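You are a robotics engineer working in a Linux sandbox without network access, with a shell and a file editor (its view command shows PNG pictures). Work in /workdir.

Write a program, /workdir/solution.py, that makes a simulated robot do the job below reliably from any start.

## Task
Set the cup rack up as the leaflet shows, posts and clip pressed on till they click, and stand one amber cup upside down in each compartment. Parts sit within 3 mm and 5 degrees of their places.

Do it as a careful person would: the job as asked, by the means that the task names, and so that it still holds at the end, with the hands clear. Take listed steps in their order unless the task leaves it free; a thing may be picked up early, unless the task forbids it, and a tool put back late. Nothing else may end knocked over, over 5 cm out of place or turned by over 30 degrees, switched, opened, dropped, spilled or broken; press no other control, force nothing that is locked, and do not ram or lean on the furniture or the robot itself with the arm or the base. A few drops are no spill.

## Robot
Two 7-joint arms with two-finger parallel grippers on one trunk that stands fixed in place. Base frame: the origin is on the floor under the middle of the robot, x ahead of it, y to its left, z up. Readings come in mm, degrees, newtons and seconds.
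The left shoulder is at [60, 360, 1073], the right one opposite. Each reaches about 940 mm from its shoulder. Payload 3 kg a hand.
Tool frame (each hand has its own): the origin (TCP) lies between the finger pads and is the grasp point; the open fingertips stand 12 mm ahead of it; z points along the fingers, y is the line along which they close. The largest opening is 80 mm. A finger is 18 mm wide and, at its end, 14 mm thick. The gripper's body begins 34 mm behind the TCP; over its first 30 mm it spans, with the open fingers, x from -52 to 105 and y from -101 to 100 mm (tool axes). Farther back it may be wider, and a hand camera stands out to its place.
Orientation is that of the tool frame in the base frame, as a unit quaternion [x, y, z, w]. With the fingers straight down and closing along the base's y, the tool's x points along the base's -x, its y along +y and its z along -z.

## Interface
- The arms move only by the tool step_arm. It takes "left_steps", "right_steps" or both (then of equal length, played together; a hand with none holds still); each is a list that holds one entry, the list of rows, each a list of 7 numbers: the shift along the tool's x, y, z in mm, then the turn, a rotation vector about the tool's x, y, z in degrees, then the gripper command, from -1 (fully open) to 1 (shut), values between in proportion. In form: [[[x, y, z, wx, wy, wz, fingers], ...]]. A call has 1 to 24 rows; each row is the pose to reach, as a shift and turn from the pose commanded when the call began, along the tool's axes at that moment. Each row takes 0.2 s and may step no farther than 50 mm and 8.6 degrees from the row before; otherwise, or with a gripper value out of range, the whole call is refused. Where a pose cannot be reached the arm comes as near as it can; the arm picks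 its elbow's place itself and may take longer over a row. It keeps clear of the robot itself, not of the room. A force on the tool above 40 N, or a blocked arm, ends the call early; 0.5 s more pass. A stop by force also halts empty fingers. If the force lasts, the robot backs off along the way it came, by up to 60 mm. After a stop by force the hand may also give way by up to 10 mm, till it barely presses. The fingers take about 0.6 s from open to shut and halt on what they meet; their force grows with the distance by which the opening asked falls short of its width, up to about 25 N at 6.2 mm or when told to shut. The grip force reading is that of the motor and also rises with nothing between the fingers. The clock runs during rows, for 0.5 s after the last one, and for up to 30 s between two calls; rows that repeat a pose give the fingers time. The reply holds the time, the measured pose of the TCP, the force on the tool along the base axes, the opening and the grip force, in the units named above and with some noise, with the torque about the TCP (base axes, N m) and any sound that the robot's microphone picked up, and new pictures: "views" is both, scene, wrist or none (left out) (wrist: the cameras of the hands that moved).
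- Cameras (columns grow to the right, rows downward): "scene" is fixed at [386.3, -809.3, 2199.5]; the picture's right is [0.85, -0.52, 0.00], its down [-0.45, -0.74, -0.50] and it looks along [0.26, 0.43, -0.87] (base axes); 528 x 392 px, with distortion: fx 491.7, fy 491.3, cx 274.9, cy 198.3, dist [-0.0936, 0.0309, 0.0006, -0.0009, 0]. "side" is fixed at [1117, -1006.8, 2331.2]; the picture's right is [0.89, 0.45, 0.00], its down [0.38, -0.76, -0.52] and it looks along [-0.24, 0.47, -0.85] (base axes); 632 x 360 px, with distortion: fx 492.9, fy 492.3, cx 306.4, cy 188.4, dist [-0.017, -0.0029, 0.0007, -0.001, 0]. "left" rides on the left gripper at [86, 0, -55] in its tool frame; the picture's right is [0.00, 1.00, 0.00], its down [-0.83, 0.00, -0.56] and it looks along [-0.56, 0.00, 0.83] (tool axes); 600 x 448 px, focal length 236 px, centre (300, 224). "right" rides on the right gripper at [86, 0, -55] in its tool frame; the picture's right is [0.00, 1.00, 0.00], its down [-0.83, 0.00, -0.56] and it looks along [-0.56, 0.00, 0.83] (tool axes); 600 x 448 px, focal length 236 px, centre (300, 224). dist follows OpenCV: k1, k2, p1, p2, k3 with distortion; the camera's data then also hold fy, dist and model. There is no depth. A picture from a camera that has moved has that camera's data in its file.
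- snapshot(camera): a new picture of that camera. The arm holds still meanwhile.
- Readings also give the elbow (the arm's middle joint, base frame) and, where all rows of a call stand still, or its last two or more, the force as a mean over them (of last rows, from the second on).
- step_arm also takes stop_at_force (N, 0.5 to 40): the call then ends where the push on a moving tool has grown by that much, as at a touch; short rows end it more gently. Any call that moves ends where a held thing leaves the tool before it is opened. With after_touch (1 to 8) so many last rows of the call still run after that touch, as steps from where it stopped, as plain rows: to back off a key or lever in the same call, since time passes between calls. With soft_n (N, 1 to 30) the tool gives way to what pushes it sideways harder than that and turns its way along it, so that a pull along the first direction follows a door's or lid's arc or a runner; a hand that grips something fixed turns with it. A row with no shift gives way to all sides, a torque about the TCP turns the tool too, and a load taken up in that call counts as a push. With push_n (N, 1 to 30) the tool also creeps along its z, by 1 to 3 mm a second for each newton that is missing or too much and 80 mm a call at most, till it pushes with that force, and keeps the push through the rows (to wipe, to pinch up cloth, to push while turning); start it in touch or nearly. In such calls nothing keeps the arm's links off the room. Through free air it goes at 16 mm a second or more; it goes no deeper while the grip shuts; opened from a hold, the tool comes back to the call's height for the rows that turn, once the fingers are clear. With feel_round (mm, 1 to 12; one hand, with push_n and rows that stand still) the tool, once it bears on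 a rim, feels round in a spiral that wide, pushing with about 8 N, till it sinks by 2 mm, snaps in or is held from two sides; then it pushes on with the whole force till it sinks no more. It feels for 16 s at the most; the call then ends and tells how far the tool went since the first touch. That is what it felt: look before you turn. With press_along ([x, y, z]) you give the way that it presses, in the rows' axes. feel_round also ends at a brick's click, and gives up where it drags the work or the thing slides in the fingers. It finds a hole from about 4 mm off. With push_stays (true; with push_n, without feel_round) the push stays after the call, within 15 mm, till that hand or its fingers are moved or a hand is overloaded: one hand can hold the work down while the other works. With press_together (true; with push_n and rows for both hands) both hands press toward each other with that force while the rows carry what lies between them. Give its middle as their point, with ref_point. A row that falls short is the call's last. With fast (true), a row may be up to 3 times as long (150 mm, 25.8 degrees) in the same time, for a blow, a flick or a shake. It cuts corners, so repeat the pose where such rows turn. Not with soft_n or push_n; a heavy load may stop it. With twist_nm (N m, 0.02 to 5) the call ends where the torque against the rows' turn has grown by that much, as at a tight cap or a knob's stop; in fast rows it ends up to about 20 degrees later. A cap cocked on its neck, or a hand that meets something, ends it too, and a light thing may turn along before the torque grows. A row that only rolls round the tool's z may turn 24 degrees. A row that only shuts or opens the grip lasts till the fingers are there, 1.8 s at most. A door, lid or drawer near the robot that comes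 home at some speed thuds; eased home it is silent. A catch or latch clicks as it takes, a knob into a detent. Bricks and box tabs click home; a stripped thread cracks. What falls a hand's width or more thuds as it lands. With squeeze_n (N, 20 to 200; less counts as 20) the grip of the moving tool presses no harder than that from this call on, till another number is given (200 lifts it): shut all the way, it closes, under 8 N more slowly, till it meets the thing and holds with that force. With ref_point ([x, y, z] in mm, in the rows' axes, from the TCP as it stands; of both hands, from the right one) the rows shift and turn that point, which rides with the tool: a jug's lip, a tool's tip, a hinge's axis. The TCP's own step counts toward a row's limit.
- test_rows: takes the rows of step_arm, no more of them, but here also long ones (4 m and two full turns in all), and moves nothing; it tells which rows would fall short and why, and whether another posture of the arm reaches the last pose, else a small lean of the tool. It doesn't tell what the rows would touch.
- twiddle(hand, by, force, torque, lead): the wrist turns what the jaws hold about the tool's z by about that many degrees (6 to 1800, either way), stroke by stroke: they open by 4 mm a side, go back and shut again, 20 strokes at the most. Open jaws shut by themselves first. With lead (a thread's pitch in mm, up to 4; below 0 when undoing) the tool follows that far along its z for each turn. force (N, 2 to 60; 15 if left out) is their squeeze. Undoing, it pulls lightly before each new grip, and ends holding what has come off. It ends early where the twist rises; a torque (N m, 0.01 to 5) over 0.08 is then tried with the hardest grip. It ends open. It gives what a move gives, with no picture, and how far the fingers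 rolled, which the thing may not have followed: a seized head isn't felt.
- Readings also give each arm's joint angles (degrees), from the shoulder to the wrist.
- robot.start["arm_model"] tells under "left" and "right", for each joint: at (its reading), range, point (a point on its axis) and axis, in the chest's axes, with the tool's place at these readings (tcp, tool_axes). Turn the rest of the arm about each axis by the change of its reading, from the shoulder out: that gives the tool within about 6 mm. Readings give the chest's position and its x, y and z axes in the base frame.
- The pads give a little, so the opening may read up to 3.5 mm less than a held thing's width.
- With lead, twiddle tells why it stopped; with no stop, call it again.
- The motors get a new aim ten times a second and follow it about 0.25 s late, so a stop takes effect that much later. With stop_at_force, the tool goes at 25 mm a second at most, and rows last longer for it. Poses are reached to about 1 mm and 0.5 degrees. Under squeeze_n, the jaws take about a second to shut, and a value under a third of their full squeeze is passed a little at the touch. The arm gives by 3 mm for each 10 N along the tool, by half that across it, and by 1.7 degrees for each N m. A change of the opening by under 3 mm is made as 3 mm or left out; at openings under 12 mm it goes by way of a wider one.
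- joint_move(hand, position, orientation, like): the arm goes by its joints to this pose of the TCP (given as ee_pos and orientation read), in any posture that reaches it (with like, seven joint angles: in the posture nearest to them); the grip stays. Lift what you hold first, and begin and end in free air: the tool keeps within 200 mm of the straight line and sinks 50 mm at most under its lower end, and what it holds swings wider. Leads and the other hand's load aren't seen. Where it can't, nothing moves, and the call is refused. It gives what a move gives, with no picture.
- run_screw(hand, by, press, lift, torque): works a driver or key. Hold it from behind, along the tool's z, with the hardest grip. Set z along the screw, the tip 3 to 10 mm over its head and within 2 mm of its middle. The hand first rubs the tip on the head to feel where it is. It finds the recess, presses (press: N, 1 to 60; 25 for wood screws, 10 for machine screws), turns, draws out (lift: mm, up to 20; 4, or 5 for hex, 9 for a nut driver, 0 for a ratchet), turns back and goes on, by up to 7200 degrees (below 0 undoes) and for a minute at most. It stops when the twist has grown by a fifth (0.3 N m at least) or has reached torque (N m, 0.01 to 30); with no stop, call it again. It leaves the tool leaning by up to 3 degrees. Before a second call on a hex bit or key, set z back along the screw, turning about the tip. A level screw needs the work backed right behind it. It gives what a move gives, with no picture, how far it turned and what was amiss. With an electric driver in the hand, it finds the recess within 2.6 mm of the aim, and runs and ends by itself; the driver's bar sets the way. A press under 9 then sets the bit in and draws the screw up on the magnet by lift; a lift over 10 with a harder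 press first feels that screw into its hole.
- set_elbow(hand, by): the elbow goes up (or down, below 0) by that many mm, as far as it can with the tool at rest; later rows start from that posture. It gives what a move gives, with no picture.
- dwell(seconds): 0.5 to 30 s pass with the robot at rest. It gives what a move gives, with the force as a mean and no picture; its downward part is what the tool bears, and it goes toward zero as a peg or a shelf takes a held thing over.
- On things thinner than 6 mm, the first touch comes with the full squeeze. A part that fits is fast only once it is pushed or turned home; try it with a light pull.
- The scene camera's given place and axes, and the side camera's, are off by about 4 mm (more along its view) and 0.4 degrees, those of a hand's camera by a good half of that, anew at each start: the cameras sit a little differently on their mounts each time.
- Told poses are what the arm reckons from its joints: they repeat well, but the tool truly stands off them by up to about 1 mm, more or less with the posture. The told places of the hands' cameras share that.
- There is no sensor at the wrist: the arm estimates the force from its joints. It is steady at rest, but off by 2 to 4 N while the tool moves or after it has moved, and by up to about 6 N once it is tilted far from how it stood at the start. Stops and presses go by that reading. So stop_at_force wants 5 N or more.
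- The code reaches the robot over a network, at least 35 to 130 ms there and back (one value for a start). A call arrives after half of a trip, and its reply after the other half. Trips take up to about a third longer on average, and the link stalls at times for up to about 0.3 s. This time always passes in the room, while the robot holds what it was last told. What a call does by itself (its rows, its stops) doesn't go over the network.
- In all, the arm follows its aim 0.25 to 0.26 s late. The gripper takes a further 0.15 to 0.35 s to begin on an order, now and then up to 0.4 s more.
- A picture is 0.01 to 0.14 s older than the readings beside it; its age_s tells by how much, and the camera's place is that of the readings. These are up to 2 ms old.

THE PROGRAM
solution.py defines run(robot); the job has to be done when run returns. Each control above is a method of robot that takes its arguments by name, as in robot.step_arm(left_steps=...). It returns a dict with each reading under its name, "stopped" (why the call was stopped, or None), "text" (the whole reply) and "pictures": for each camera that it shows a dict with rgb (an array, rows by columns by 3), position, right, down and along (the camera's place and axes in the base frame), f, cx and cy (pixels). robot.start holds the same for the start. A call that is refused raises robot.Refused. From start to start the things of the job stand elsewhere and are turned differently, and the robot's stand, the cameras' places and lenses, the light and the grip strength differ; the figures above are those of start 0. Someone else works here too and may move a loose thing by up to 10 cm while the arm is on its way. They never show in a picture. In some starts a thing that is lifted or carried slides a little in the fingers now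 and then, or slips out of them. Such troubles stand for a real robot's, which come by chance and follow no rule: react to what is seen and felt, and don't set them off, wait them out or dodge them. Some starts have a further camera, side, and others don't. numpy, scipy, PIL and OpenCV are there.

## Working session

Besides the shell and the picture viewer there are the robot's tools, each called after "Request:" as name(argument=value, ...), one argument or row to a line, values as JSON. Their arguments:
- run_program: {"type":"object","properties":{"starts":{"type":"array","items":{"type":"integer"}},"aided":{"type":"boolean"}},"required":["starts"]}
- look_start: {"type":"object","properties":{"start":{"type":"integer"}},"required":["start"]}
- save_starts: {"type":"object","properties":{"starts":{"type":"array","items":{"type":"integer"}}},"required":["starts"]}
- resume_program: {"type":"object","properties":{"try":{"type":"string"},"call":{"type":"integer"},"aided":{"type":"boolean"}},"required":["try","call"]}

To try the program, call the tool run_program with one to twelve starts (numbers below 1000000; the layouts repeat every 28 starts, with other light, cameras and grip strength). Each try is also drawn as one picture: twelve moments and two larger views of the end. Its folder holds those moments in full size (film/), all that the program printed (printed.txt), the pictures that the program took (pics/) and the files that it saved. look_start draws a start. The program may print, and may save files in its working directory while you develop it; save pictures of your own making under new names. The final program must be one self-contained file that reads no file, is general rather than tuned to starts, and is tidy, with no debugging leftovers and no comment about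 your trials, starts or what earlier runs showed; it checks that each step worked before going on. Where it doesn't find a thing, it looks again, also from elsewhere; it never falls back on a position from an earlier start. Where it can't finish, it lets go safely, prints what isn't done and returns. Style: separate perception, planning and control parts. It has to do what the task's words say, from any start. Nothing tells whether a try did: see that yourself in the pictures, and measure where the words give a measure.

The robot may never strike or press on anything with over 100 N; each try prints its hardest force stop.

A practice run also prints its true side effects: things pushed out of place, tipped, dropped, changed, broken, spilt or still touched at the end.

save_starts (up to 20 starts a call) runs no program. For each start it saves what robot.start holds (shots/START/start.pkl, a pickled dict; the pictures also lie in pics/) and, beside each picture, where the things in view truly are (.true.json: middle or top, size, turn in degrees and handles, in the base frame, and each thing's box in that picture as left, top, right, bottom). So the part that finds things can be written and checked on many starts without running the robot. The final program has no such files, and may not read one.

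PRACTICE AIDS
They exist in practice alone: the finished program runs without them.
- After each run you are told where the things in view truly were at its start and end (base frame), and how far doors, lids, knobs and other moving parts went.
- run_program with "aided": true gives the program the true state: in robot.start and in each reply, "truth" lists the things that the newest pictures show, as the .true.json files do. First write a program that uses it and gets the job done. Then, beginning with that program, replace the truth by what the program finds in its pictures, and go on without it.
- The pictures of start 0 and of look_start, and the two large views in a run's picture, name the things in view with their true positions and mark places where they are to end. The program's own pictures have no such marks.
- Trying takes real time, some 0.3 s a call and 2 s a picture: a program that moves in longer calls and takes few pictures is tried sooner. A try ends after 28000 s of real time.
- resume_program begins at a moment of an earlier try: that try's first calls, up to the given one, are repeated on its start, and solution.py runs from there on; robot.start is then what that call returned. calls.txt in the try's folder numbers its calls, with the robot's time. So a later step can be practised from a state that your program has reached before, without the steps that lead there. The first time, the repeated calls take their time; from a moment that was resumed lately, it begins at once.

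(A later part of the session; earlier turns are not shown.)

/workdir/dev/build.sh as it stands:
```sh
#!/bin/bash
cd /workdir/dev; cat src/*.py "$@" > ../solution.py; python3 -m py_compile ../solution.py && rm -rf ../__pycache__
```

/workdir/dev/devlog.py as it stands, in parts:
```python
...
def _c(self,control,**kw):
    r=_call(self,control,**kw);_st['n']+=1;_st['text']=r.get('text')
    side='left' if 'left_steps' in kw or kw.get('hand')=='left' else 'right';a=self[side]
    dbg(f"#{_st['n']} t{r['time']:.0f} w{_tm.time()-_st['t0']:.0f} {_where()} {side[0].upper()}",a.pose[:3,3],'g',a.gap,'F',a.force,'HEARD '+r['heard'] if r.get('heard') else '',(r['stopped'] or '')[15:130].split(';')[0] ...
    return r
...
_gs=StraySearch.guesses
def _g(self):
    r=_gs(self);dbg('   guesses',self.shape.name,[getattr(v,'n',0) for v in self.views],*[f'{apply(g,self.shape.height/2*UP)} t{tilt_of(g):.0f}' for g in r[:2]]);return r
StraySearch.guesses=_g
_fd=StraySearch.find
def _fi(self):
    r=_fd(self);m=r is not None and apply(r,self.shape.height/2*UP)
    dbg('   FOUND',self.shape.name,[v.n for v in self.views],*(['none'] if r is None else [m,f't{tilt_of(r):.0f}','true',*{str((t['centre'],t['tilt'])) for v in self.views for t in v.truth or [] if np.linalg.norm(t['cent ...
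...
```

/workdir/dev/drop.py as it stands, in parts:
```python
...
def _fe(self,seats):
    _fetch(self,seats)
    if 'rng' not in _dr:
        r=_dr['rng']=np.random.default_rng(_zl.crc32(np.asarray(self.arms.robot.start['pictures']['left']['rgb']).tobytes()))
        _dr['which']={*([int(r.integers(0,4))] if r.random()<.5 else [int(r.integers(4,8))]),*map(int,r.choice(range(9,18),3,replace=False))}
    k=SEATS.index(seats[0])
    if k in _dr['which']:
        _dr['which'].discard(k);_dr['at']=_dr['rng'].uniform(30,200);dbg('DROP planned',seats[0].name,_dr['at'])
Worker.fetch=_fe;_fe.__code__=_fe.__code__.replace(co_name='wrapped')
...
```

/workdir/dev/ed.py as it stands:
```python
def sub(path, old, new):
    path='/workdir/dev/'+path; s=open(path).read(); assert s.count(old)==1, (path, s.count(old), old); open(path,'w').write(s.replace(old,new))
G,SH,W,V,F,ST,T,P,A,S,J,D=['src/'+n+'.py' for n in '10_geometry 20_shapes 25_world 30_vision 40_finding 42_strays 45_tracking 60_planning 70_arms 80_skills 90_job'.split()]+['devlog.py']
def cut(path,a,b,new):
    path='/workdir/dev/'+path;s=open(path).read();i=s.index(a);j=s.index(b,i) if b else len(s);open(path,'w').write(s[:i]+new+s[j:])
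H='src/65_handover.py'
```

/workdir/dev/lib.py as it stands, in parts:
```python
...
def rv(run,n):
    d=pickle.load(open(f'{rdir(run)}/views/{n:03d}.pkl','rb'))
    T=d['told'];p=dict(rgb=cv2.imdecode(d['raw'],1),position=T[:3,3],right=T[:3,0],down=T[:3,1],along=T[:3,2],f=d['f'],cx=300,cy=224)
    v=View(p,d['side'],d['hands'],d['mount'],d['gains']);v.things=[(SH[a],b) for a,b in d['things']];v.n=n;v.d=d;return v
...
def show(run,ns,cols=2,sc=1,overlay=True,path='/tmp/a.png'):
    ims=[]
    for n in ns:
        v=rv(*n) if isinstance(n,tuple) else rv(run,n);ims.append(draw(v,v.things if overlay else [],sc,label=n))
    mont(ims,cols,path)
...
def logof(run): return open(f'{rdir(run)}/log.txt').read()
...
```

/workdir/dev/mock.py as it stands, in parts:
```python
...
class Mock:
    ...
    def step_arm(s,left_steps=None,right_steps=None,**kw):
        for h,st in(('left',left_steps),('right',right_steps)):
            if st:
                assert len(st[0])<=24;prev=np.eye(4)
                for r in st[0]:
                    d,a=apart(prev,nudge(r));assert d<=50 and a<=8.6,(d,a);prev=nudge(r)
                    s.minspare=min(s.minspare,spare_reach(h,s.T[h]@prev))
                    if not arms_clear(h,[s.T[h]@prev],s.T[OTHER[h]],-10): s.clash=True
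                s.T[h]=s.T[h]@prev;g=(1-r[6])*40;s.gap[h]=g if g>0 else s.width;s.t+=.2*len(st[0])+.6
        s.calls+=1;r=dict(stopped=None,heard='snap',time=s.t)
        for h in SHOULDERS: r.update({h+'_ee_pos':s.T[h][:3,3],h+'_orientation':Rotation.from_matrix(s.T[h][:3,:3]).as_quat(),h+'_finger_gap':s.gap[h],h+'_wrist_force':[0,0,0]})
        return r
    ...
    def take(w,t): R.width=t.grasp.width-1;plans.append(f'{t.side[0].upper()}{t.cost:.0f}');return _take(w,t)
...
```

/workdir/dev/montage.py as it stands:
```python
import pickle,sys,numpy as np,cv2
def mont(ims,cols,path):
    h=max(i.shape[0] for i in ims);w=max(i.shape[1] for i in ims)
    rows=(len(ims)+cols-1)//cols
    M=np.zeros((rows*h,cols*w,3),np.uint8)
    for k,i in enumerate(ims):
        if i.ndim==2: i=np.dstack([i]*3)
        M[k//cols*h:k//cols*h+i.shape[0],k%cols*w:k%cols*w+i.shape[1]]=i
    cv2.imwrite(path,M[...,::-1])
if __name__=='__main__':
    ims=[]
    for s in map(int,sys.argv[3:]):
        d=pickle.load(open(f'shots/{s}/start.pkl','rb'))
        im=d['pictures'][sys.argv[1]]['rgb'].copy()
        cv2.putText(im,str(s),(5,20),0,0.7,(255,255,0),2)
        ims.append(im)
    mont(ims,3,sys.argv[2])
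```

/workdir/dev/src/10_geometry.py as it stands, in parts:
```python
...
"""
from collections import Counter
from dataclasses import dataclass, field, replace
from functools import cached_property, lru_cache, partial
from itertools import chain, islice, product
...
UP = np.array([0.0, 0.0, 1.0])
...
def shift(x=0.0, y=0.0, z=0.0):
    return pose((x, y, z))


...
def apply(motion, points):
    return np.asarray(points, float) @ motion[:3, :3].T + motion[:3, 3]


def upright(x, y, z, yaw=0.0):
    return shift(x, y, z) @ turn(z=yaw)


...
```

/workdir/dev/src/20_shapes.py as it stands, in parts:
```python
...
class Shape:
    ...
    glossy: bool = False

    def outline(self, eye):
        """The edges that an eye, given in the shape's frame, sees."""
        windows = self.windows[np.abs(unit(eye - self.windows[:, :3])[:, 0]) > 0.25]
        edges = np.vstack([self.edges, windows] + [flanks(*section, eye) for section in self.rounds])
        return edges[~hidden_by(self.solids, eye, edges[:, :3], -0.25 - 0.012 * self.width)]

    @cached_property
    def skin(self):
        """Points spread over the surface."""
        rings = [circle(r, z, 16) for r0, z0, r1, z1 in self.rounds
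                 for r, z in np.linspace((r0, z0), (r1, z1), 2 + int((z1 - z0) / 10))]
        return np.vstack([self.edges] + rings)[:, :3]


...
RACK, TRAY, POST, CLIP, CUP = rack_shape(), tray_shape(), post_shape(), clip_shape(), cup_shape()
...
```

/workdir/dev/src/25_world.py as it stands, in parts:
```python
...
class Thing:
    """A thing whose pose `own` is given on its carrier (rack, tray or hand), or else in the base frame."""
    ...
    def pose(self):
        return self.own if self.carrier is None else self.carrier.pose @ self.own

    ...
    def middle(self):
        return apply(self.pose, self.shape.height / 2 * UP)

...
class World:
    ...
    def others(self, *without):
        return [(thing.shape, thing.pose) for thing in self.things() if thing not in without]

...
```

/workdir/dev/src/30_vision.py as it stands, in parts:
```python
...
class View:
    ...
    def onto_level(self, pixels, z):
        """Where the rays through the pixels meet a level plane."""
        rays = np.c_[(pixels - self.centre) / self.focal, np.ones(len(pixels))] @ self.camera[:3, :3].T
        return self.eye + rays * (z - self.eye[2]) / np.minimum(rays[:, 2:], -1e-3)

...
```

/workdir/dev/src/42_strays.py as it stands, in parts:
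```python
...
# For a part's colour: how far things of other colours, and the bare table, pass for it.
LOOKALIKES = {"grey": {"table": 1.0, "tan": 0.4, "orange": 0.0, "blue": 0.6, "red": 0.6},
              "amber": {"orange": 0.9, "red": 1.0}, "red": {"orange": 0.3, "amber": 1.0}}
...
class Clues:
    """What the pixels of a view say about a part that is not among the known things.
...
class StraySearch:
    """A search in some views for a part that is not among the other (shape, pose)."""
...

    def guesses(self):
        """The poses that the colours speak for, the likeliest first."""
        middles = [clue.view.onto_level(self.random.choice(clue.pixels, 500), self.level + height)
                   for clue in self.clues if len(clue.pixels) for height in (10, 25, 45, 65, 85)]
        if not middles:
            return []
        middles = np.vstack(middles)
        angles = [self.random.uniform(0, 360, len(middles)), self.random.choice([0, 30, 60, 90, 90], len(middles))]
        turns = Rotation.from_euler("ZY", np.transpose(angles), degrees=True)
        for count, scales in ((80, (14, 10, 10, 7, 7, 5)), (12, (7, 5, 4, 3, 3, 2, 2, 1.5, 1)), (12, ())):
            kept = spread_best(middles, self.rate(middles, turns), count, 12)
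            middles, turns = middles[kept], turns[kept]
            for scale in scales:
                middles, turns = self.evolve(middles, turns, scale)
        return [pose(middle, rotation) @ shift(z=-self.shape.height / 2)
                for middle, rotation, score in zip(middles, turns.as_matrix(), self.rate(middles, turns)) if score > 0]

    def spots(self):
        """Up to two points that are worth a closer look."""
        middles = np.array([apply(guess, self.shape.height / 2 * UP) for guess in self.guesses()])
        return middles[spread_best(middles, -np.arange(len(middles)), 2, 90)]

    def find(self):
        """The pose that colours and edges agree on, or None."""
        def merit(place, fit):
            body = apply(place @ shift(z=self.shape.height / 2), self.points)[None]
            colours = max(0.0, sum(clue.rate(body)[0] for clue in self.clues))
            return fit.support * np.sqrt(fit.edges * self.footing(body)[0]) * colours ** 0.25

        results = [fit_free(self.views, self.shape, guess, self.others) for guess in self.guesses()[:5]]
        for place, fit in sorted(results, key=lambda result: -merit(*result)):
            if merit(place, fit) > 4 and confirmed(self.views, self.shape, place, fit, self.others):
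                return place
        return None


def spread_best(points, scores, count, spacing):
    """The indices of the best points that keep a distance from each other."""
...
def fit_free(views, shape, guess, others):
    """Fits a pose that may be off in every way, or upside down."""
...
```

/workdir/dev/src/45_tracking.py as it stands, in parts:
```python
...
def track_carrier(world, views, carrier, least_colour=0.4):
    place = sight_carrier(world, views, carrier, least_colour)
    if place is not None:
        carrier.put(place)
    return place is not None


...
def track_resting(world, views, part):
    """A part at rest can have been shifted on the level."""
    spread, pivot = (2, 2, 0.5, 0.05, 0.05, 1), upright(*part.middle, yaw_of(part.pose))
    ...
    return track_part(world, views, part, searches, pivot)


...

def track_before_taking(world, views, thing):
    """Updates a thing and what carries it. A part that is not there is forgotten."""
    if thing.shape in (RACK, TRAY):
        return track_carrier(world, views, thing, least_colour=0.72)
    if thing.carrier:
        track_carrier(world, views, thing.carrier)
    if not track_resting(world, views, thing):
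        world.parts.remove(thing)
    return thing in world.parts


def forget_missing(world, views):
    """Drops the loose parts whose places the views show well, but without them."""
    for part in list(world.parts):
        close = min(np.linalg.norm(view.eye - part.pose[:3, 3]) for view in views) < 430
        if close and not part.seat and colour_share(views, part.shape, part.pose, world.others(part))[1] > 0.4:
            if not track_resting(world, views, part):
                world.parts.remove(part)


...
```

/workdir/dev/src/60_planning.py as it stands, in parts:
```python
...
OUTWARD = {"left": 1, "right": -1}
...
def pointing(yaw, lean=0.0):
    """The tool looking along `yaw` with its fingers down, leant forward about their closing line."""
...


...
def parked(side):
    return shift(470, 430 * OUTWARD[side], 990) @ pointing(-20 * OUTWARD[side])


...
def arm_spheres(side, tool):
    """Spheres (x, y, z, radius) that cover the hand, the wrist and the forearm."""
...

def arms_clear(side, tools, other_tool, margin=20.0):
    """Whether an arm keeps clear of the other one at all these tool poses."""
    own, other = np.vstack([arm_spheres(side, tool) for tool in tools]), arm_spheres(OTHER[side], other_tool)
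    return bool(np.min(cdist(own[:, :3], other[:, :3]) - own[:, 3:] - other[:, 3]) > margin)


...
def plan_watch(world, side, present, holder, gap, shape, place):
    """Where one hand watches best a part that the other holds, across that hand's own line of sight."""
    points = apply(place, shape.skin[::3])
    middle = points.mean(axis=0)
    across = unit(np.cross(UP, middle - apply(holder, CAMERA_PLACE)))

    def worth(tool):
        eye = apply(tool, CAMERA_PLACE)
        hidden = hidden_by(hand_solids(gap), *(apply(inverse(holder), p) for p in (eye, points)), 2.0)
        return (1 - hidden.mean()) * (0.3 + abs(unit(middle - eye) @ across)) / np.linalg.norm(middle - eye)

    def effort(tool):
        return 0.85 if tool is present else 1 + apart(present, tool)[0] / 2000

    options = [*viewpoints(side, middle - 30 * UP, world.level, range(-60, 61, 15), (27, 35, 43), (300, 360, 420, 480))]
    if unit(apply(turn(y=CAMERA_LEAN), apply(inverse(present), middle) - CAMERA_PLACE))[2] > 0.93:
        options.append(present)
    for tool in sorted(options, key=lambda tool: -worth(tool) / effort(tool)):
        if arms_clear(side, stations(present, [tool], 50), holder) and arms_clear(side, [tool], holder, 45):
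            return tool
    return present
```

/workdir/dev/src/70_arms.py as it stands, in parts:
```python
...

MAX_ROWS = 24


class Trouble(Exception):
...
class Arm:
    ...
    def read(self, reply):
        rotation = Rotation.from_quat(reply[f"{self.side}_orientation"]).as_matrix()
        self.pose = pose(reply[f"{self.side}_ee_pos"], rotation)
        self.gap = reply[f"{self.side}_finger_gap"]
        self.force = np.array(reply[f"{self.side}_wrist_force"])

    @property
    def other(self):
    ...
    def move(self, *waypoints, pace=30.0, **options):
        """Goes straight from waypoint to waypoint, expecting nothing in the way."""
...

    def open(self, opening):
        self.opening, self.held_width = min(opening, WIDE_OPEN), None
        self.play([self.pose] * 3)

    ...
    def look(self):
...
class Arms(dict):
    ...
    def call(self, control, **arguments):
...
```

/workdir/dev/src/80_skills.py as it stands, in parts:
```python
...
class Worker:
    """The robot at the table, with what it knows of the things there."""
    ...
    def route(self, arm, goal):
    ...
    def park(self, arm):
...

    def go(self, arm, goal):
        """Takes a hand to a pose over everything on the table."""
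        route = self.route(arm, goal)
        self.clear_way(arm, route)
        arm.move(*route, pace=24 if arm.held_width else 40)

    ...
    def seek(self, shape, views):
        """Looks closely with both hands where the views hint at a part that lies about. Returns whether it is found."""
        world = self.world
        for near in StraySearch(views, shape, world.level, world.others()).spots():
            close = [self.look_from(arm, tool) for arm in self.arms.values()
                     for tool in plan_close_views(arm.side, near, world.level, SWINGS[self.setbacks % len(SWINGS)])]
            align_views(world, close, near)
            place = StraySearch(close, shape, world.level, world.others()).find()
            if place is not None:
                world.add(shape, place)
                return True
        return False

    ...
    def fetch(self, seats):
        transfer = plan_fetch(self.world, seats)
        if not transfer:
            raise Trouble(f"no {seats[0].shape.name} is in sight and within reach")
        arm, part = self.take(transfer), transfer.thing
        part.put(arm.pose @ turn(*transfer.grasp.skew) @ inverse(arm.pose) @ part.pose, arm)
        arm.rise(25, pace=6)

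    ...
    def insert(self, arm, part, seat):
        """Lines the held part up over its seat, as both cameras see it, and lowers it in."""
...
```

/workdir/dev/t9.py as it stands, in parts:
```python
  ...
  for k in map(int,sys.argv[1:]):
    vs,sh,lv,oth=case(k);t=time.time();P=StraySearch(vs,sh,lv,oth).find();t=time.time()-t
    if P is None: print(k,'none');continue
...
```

```bash
cd /workdir/runs; for s in 32 33 34 35; do echo "-- $s"; grep -E "FOUND|rescue|hand_over/feel|thud" 013_start$s/log.txt | sed -E 's/ +/ /g; s/\[[0-9, ]+\] //' | cut -c1-150 | head -9; done; for s in 32 33; do grep -m1 -B5 "fell short" 013_start$s/log.txt | cut -c1-260 | grep '^#'; grep -m1 TEXT 013_start$s/log.txt | grep -oE "(left|right)_(orientation|joint angles|elbow)[^]]*]"; done; cd ../dev; cat > x.py <<E
from lib import *
L=logof((13,34));n=int(re.findall(r'#(\d+) look . \S*take',L)[-3]);print(re.sub(' +',' ',''.join(l[:140]+'\n' for l in L[L.index(f'#{n} '):].split('\n')[:6])))
m=[int(x) for x in re.findall(r'FOUND.*?\[(\d+),',L)]
v=rv((13,34),n);print([(t['centre'],t['tilt']) for t in v.d['truth'] if 'long' in t['name']])
show((13,34),[m[2],n],2,.9)
E
python3 x.py
```

```text
-- 32
 FOUND post [580.3 206.6 752.3] t91 true ([581.0, 208.0, 749.0], 90)
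 rescue right [572.2 200.8 760.4] lean 7.38 w 18.0 15 (0, 0, 0) cpu 0.7
#179 t360 w389 hand_over/feel L [747.3 135.4 900.8] g 33.0 F [2.4 3.7 0.1] 
#332 t655 w730 attempt/go R [ 734.4 -352.2 933.2] g 0.0 F [-1.5 -1.4 1.6] HEARD thud 
#397 t791 w882 attempt/go R [ 783.5 -415.6 946.5] g 0.0 F [-1.2 -1.3 2.3] HEARD thud 
-- 33
 FOUND short divider [765.7 68.4 767.5] t33 true ([767.0, 70.0, 767.0], 33)
 rescue left [690.9 125.8 778.2] lean 25.35 w 4.0 9 (8, 0, 0) cpu 1.8
#272 t531 w619 attempt/go R [ 699.4 -319.8 934. ] g 0.0 F [ 0.9 0.2 -0.9] HEARD thud 
#306 t606 w698 attempt/go R [ 694.3 -420.6 935.3] g 0.0 F [ 0.8 -1. -0.1] HEARD thud 
#403 t810 w930 attempt/go R [ 830. -321.7 947.3] g 0.0 F [-0.1 -0.2 -0.1] HEARD thud 
-- 34
 FOUND long divider [ 618.2 -123.6 759.8] t86 true
 rescue right [ 603.7 -207.2 769.6] lean 7.63 w 44.0 15 (0, 0, 0) cpu 0.65
 FOUND long divider [672.7 -70.7 798.8] t91 true
 rescue left [672.7 -70.7 798.8] lean 1.36 w 44.0 15 (0, 0, 0) cpu 1.29
 rescue left [674.2 -70.6 800.3] lean 1.2 w 44.0 15 (0, 0, 0) cpu 1.24
 rescue left [669. -68.1 801. ] lean 1.4 w 44.0 15 (0, 0, 0) cpu 1.29
 rescue left [684.1 -79.7 802.5] lean 1.27 w 44.0 15 (0, 0, 0) cpu 1.22
-- 35
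 FOUND short divider [802.1 158.6 769.9] t0 true ([803.0, 157.0, 770.0], 0)
#262 t529 w603 attempt/go R [ 773.1 -308.2 947.1] g 0.0 F [-0.4 0.7 0.7] HEARD thud 
#326 t664 w754 attempt/go R [ 734.8 -351.4 932.8] g 0.0 F [ 0.7 -0.2 -0.6] HEARD thud 
#376 t776 w878 attempt/go R [ 813.2 -365.8 941.8] g 0.0 F [ 0.6 -1.4 1.9] HEARD thud 
#426 t864 w968 clear_way/park R [ 469.5 -429.4  990.9] g 58.0 F [0.3 0.1 1. ]  
#427 t866 w970 stand_by/go L [ 658.9  -37.6 1022.4] g 80.1 F [ 0.2  2.  -1.7]   left hand out of reach, approached as far as the arm can: row 7 (row 7: joint 1 at its end (1 is at the shoulder); short by 8.0 mm and 5.0 degrees)
left_orientation: [0.58, 0.811, -0.069, 0.026]
left_joint angles: [163.7, -70.5, -92.2, 77.3, -64.7, 86.1, -10.2]
left_elbow: [369.9, 364.9, 1176.0]
right_orientation: [-0.17, 0.985, -0.003, -0.001]
right_joint angles: [-39.8, -18.8, 30.6, 149.1, 12.3, 47.9, -38.5]
right_elbow: [60.1, -305.9, 1394.9]
#84 t166 w208 back_off/open L [750.2  38.9 858.4] g 0.0 F [0.2 1.9 0.1]  
#85 t168 w209 back_off/open L [750.2  38.9 858.3] g 12.0 F [0.1 1.9 0.1]  
#86 t169 w210 back_off/rise L [750.4  38.8 906.1] g 12.0 F [-0.2  1.8  0. ]  
#87 t172 w212 stand_by/go R [ 637.7 -146.7  990.1] g 79.9 F [-0.1 -0.9  1.2]   right hand out of reach, approached as far as the arm can: row 11 (row 11: the arm would meet the other arm; short by 6.0 mm and 2.0 degrees)
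left_orientation: [0.347, 0.938, -0.001, -0.002]
left_joint angles: [20.4, 50.1, 7.0, 67.0, -5.8, 63.5, -13.1]
left_elbow: [333.0, 247.9, 1213.0]
right_orientation: [-0.127, 0.99, 0.001, -0.06]
right_joint angles: [20.3, 19.7, -0.5, 102.8, 2.0, 64.2, 4.2]
right_elbow: [232.7, -297.0, 1343.1]
#158 look L fetch/take
 ok rack [ 695.5 -124.7 740.6] -0.5 d [ 0. -1.7 0.7 -0.2 0.1 -0.7] s 0.46 1211 c 0.98 0.7
 ok long divider [689.1 -70.9 802.2] -152.5 d [ 3. -0.1 0.2 0. -0. 0.3] s 0.26 303 c 1.0 0.9
#159 t398 w440 lower_fingers/feel L [667.4 -70.7 798.1] g 59.1 F [0.6 0.5 2. ] 
#160 t400 w441 grip/open L [667.4 -70.6 798.1] g 0.0 F [0.7 0.5 2. ] 
TROUBLE the fingers shut to 0 mm instead of 44 mm

[([673.0, 117.0, 779.0], 90), ([731.0, -123.0, 768.0], 0)]Traceback (most recent call last):
  File "/workdir/dev/x.py", line 5, in <module>
    show((13,34),[m[2],n],2,.9)
                  ~^^^
IndexError: list index out of range
```

View /tmp/a.png

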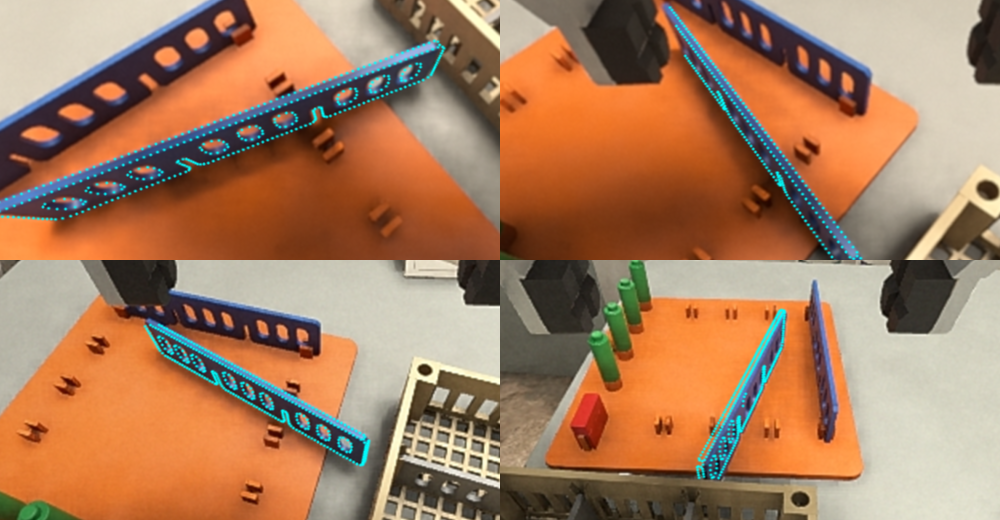

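```bash
cd /workdir/dev; cat > x.py <<E
from lib import *
Q=lambda p,q:pose(p,Rotation.from_quat(q).as_matrix())
def gap(l,r):
    a,b=arm_spheres('left',l),arm_spheres('right',r);d=cdist(a[:,:3],b[:,:3])-a[:,3:]-b[:,3];return round(d.min()),np.unravel_index(d.argmin(),d.shape)
print(gap(Q((750.4,38.8,906.1),[0.347, 0.938, -0.001, -0.002]),Q((637.7,-146.7,990.1),[-0.127, 0.99, 0.001, -0.06])))
v=rv((13,32),178);print(gap(v.hands['left'][0]@shift(z=60),v.hands['right'][0]))
L=logof((13,34));print(*[re.sub(' +',' ',l) for l in re.findall('guesses.*',L)[:2]],sep='\n')
ns=eval(re.findall(r'guesses.*?(\[.*?\])',L)[0])[:4];ims=[];raw=[]
for n in ns:
    v=rv((13,34),n);c=Clues(v,'grey',740.5,v.things);w=c.image[...,0]
    ims.append(np.uint8(v.raw[::2,::2]*.4+np.dstack([0*w,w.clip(0,1),1-abs(w)])*150)[::-1,::-1].copy());raw.append(v.raw[::-2,::-2].copy())
mont(raw+ims,4,'/tmp/a.png')
E
python3 x.py
```

```text
(38, (np.int64(11), np.int64(6)))
(-18, (np.int64(0), np.int64(0)))
guesses long divider [74, 76, 78, 80, 82, 84] [673.7 117.9 779.4] t90 [678.6 103.1 767.6] t95
guesses long divider [86, 88, 91, 93] [610.6 -80.7 802. ] t94 [629.5 -55.1 817.6] t80
```

View /tmp/a.png

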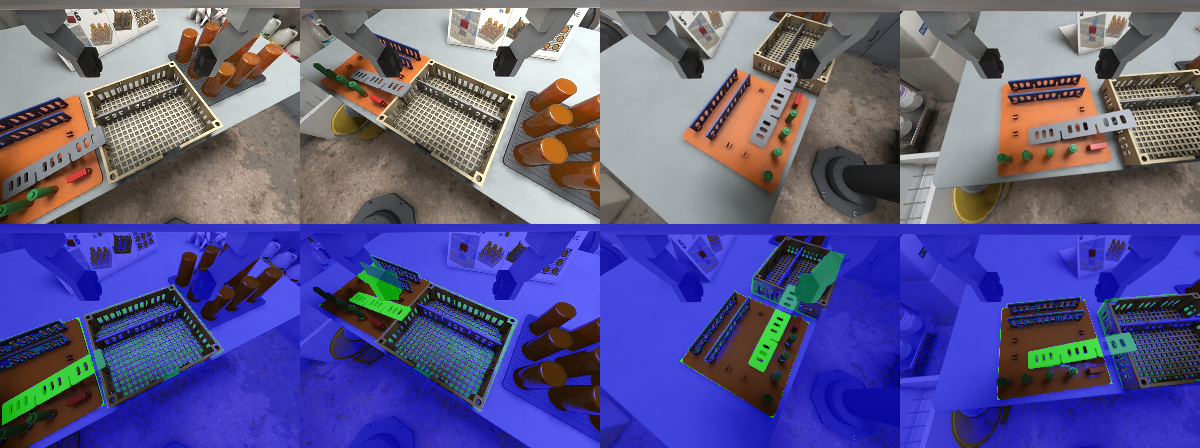

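```bash
cd /workdir/dev; cat > /tmp/e.py <<'E'
import sys;sys.path.insert(0,'/workdir/dev')
from ed import *
sub(ST,'"tan": 0.4','"tan": 0.6')
cut(ST,'    def guesses(self)','        for count, scales','''    def guesses(self, near=None):
        """The poses that the colours speak for, anywhere or near a point, the likeliest first."""
        middles = np.vstack([np.zeros((0, 3))] + [clue.view.onto_level(clue.pixels, self.level + height)
                                                  for clue in self.clues for height in (10, 25, 45, 65, 85)])
        if near is not None:
            middles = middles[np.linalg.norm(middles - near, axis=1) < 80]
        if not len(middles):
            return []
        middles = self.random.choice(middles, 12000)
        angles = [self.random.choice(choice, len(middles))
                  for choice in (range(360), (-20, -10, 0, 0, 10, 20), (0, 30, 60, 90, 90))]
        turns = Rotation.from_euler("ZXY", np.transpose(angles), degrees=True)
''')
cut(ST,'    def spots(self)','        def merit','''    def hints(self):
        """Up to two poses, well apart, that are worth a closer look."""
        guesses = self.guesses()
        middles = np.array([self.shape.middle_at(guess) for guess in guesses])
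        return [guesses[k] for k in spread_best(middles, -np.arange(len(middles)), 2, 90)]

    def find(self, hint):
        """The pose near a hint that colours and edges agree on, or None."""
''')
sub(ST,"        results = [fit_free(self.views, self.shape, guess, self.others) for guess in self.guesses()[:5]]","        guesses = [hint, *self.guesses(self.shape.middle_at(hint))[:4]]\n        results = [fit_free(self.views, self.shape, guess, self.others) for guess in guesses]")
sub(SH,"    @cached_property\n    def skin","    def middle_at(self, place):\n        return apply(place, self.height / 2 * UP)\n\n    @cached_property\n    def skin")
sub(W,"apply(self.pose, self.shape.height / 2 * UP)","self.shape.middle_at(self.pose)")
sub(S,"        for near in StraySearch(views, shape, world.level, world.others()).spots():\n","        for hint in StraySearch(views, shape, world.level, world.others()).hints():\n            near = shape.middle_at(hint)\n")
sub(S,".find()",".find(hint)")
sub(D,"def _g(self):\n    r=_gs(self)","def _g(self,*a):\n    r=_gs(self,*a)");sub(D,"def _fi(self):\n    r=_fd(self)","def _fi(self,*a):\n    r=_fd(self,*a)")
sub('t9.py',"P=StraySearch(vs,sh,lv,oth).find()","S=StraySearch(vs,sh,lv,oth);P=S.find(S.hints()[0])")
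sub(P,"other_tool, margin=20.0)","other_tool, margin=42.0)")
sub(P,"arms_clear(side, [tool], holder, 45)","arms_clear(side, [tool], holder, 50)")
sub(P,"shift(470, 430 * OUTWARD[side], 990) @ pointing(-20 * OUTWARD[side])","shift(640, 430 * OUTWARD[side], 1000) @ pointing(0)")
sub(A,'''        self.force = np.array(reply[f"{self.side}_wrist_force"])
''','''        self.force = np.array(reply[f"{self.side}_wrist_force"])
        self.wound = bool(np.any(np.abs(reply[f"{self.side}_joint angles"][0:6:2]) > MOST_TWISTS))
''')
sub(A,"MAX_ROWS = 24\n","MAX_ROWS = 24\nEASY_POSTURE, MOST_TWISTS = [0, 20, 0, 100, 0, 60, 0], (100, 125, 150)\n")
sub(A,"    def open(self","""    def change_posture(self, tool):
        self.arms.call("joint_move", hand=self.side, position=tool[:3, 3].tolist(), like=EASY_POSTURE,
                       orientation=Rotation.from_matrix(tool[:3, :3]).as_quat().tolist())

    def open(self""")
sub(S,'''    def go(self, arm, goal):
        """Takes a hand to a pose over everything on the table."""
''','''    def unwind(self, arm):
        """Brings an arm whose joints near their ends back to an easy posture, high over the table."""
        high = shift(620, 280 * OUTWARD[arm.side], 1080) @ pointing(0)
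        self.park(arm.other)
        with suppress(Trouble):
            arm.move(*self.route(arm, high))
        if arm.pose[2, 3] > self.world.level + 240:
            arm.change_posture(high)

    def go(self, arm, goal):
        """Takes a hand to a pose over everything on the table."""
        if arm.wound and not self.holder:
            with suppress(Trouble):
                self.unwind(arm)
''')
sub(G,"from collections import Counter\n","from collections import Counter\nfrom contextlib import suppress\n")
sub(S,'''        arm, part = self.take(transfer), transfer.thing
''','''        part = transfer.thing
        try:
            arm = self.take(transfer)
        except Trouble:
            self.world.parts.remove(part)
            raise
''')
cut(T,'def track_before_taking','def forget_missing','''def track_before_taking(world, views, thing):
    """Updates a thing and what carries it. Returns whether it is still there."""
    if thing.shape in (RACK, TRAY):
        return track_carrier(world, views, thing, least_colour=0.72)
    if thing.carrier:
        track_carrier(world, views, thing.carrier)
    return track_resting(world, views, thing)


''')
sub(D,"'F',a.force,","'F',a.force,'j',*[int(x) for x in r[side+'_joint angles'][:3]],")
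sub('mock.py',"h+'_wrist_force':[0,0,0]","h+'_wrist_force':[0,0,0],h+'_joint angles':[0]*7")
E
python3 /tmp/e.py; python3 mock.py 0 14; cat > /tmp/tail.py <<'E'
def run(robot):
    w=Worker(robot);w.world.rack=Thing(RACK,upright(695,-122,740.5));a=w.arms['left'];print(a.wound)
    w.go(a,shift(660,-40,1000)@pointing(-60));w.park(a);print(open('log.txt').read())
E
./build.sh devlog.py /tmp/tail.py; cat ../runs/01[013]_*/log.txt | grep "ok long div" | grep -oE " s [0-9.]+" | sort | awk '{a[NR]=$2} END{print a[1],a[int(NR*.02)],a[int(NR*.05)],a[int(NR*.1)],a[int(NR*.5)]}'
```

```text
The rack is set up and filled.
0 t 509 201 100 spare 16.2  cpu 8 R1 L-1 R12 L1 L9 L7 L8 R2 L5 L0 L3 L1 R2 R1 R1 R1 R1 R1 R4 R4 R4
The rack is set up and filled.
14 t 522 203 100 spare 18.8  cpu 8 R1 L-1 L15 L1 L9 L3 L7 R10 L5 L0 L3 L1 R2 R1 R1 R1 R1 R1 R4 R4 R4
0.17 0.18 0.23 0.25 0.48
```

Request:
resume_program(
  try="013_start32",
  call=427,
  aided=true,
)

```text
start 32: the program ran to its end; ended at 881 s after 5 calls; force stops 0; side effects: none; picture: runs/014_start32/film.png
truly, at the start (base frame, mm): cup rack middle [783.0, -132.0, 771.0], turned -86.0 degrees; long divider middle [736.0, 225.0, 770.0], turned -98.0 degrees; long divider middle [784.0, 219.0, 770.0], turned -98.0 degrees; short divider middle [831.0, 212.0, 770.0], turned -98.0 degrees; short divider middle [879.0, 205.0, 770.0], turned -98.0 degrees; amber cup middle [855.0, -336.0, 796.0], turned -90.0 degrees; amber cup middle [855.0, -420.0, 796.0], turned -90.0 degrees; amber cup middle [855.0, -504.0, 796.0], turned -90.0 degrees; amber cup middle [775.0, -336.0, 796.0], turned -90.0 degrees; amber cup middle [775.0, -420.0, 796.0], turned -90.0 degrees; amber cup middle [775.0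, -504.0, 796.0], turned -90.0 degrees; amber cup middle [695.0, -336.0, 796.0], turned -90.0 degrees; amber cup middle [695.0, -420.0, 796.0], turned -90.0 degrees; amber cup middle [695.0, -504.0, 796.0], turned -90.0 degrees; stacking post middle [691.0, 345.0, 778.0], turned -98.0 degrees; stacking post middle [684.0, 295.0, 778.0], turned -98.0 degrees
truly, at the end (base frame, mm): cup rack middle [698.0, -125.0, 771.0], turned -90.0 degrees; long divider middle [662.0, -126.0, 768.0], turned -90.0 degrees; long divider middle [734.0, -125.0, 768.0], turned -90.0 degrees; short divider middle [698.0, -168.0, 768.0], turned -180.0 degrees; short divider middle [698.0, -83.0, 768.0], turned -180.0 degrees; amber cup middle [623.0, -39.0, 792.0], turned -59.0 degrees; amber cup middle [625.0, -126.0, 792.0], turned -44.0 degrees; amber cup middle [626.0, -212.0, 792.0], turned -97.0 degrees; amber cup middle [771.0, -38.0, 792.0], turned -105.0 degrees; amber cup middle [771.0, -211.0, 792.0], turned -59.0 degrees; amber cup middle [699.0, -211.0, 792.0], turned -111.0 degrees; amber cup middle [772.0, -124.0, 792.0], turned -75.0 degrees; amber cup middle [697.0, -39.0, 792.0], turned -29.0 degrees; amber cup middle [697.0, -126.0, 792.0], turned -44.0 degrees; stacking post middle [594.0, -251.0, 821.0], turned -149.0 degrees; stacking post middle [592.0, -1.0, 821.0], turned 124.0 degrees
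True
#1 t868 w778 unwind/park R [ 640.4 -428.4  999.7] g 58.0 F [ 0.  -1.2  2. ] j -39 12 34  
#2 t871 w780 go/unwind L [ 620.3  279.8 1079.5] g 80.1 F [-0.7 -0.1 -1.5] j 113 -57 -79  
#3 t875 w783 unwind/change_posture L [ 620.3  280.3 1080.3] g 80.1 F [-1.3  1.8 -0.3] j 24 2 -17  
#4 t877 w785 go L [659.2 -40.  997.7] g 80.1 F [-0.9  1.5 -1.1] j 33 35 0  
#5 t881 w787 park L [639.6 430.8 999.7] g 80.1 F [-0.8  0.1 -1.4] j 14 11 -22
```

```bash
cd /workdir/dev; cat > /tmp/e.py <<'E'
import sys;sys.path.insert(0,'/workdir/dev')
from ed import *
sub(S,"shift(620, 280 * OUTWARD[arm.side], 1080)","shift(670, 280 * OUTWARD[arm.side], 1060)")
sub('drop.py',"{*([int(r.integers(0,4))] if r.random()<.5 else [int(r.integers(4,8))]),*map(int,r.choice(range(9,18),3,replace=False))}","{*([int(r.integers(0,4))] if r.random()<.7 else []),int(r.integers(4,9)),*map(int,r.choice(range(9,18),2,replace=False))}")
sub('drop.py',"_dr['rng'].uniform(30,200)","_dr['rng'].uniform(*((40,220) if k<9 else (150,330)))")
E
python3 /tmp/e.py; ./build.sh devlog.py drop.py; mkdir -p old; cp -r src old/src_015
```

```text
(no output)
```

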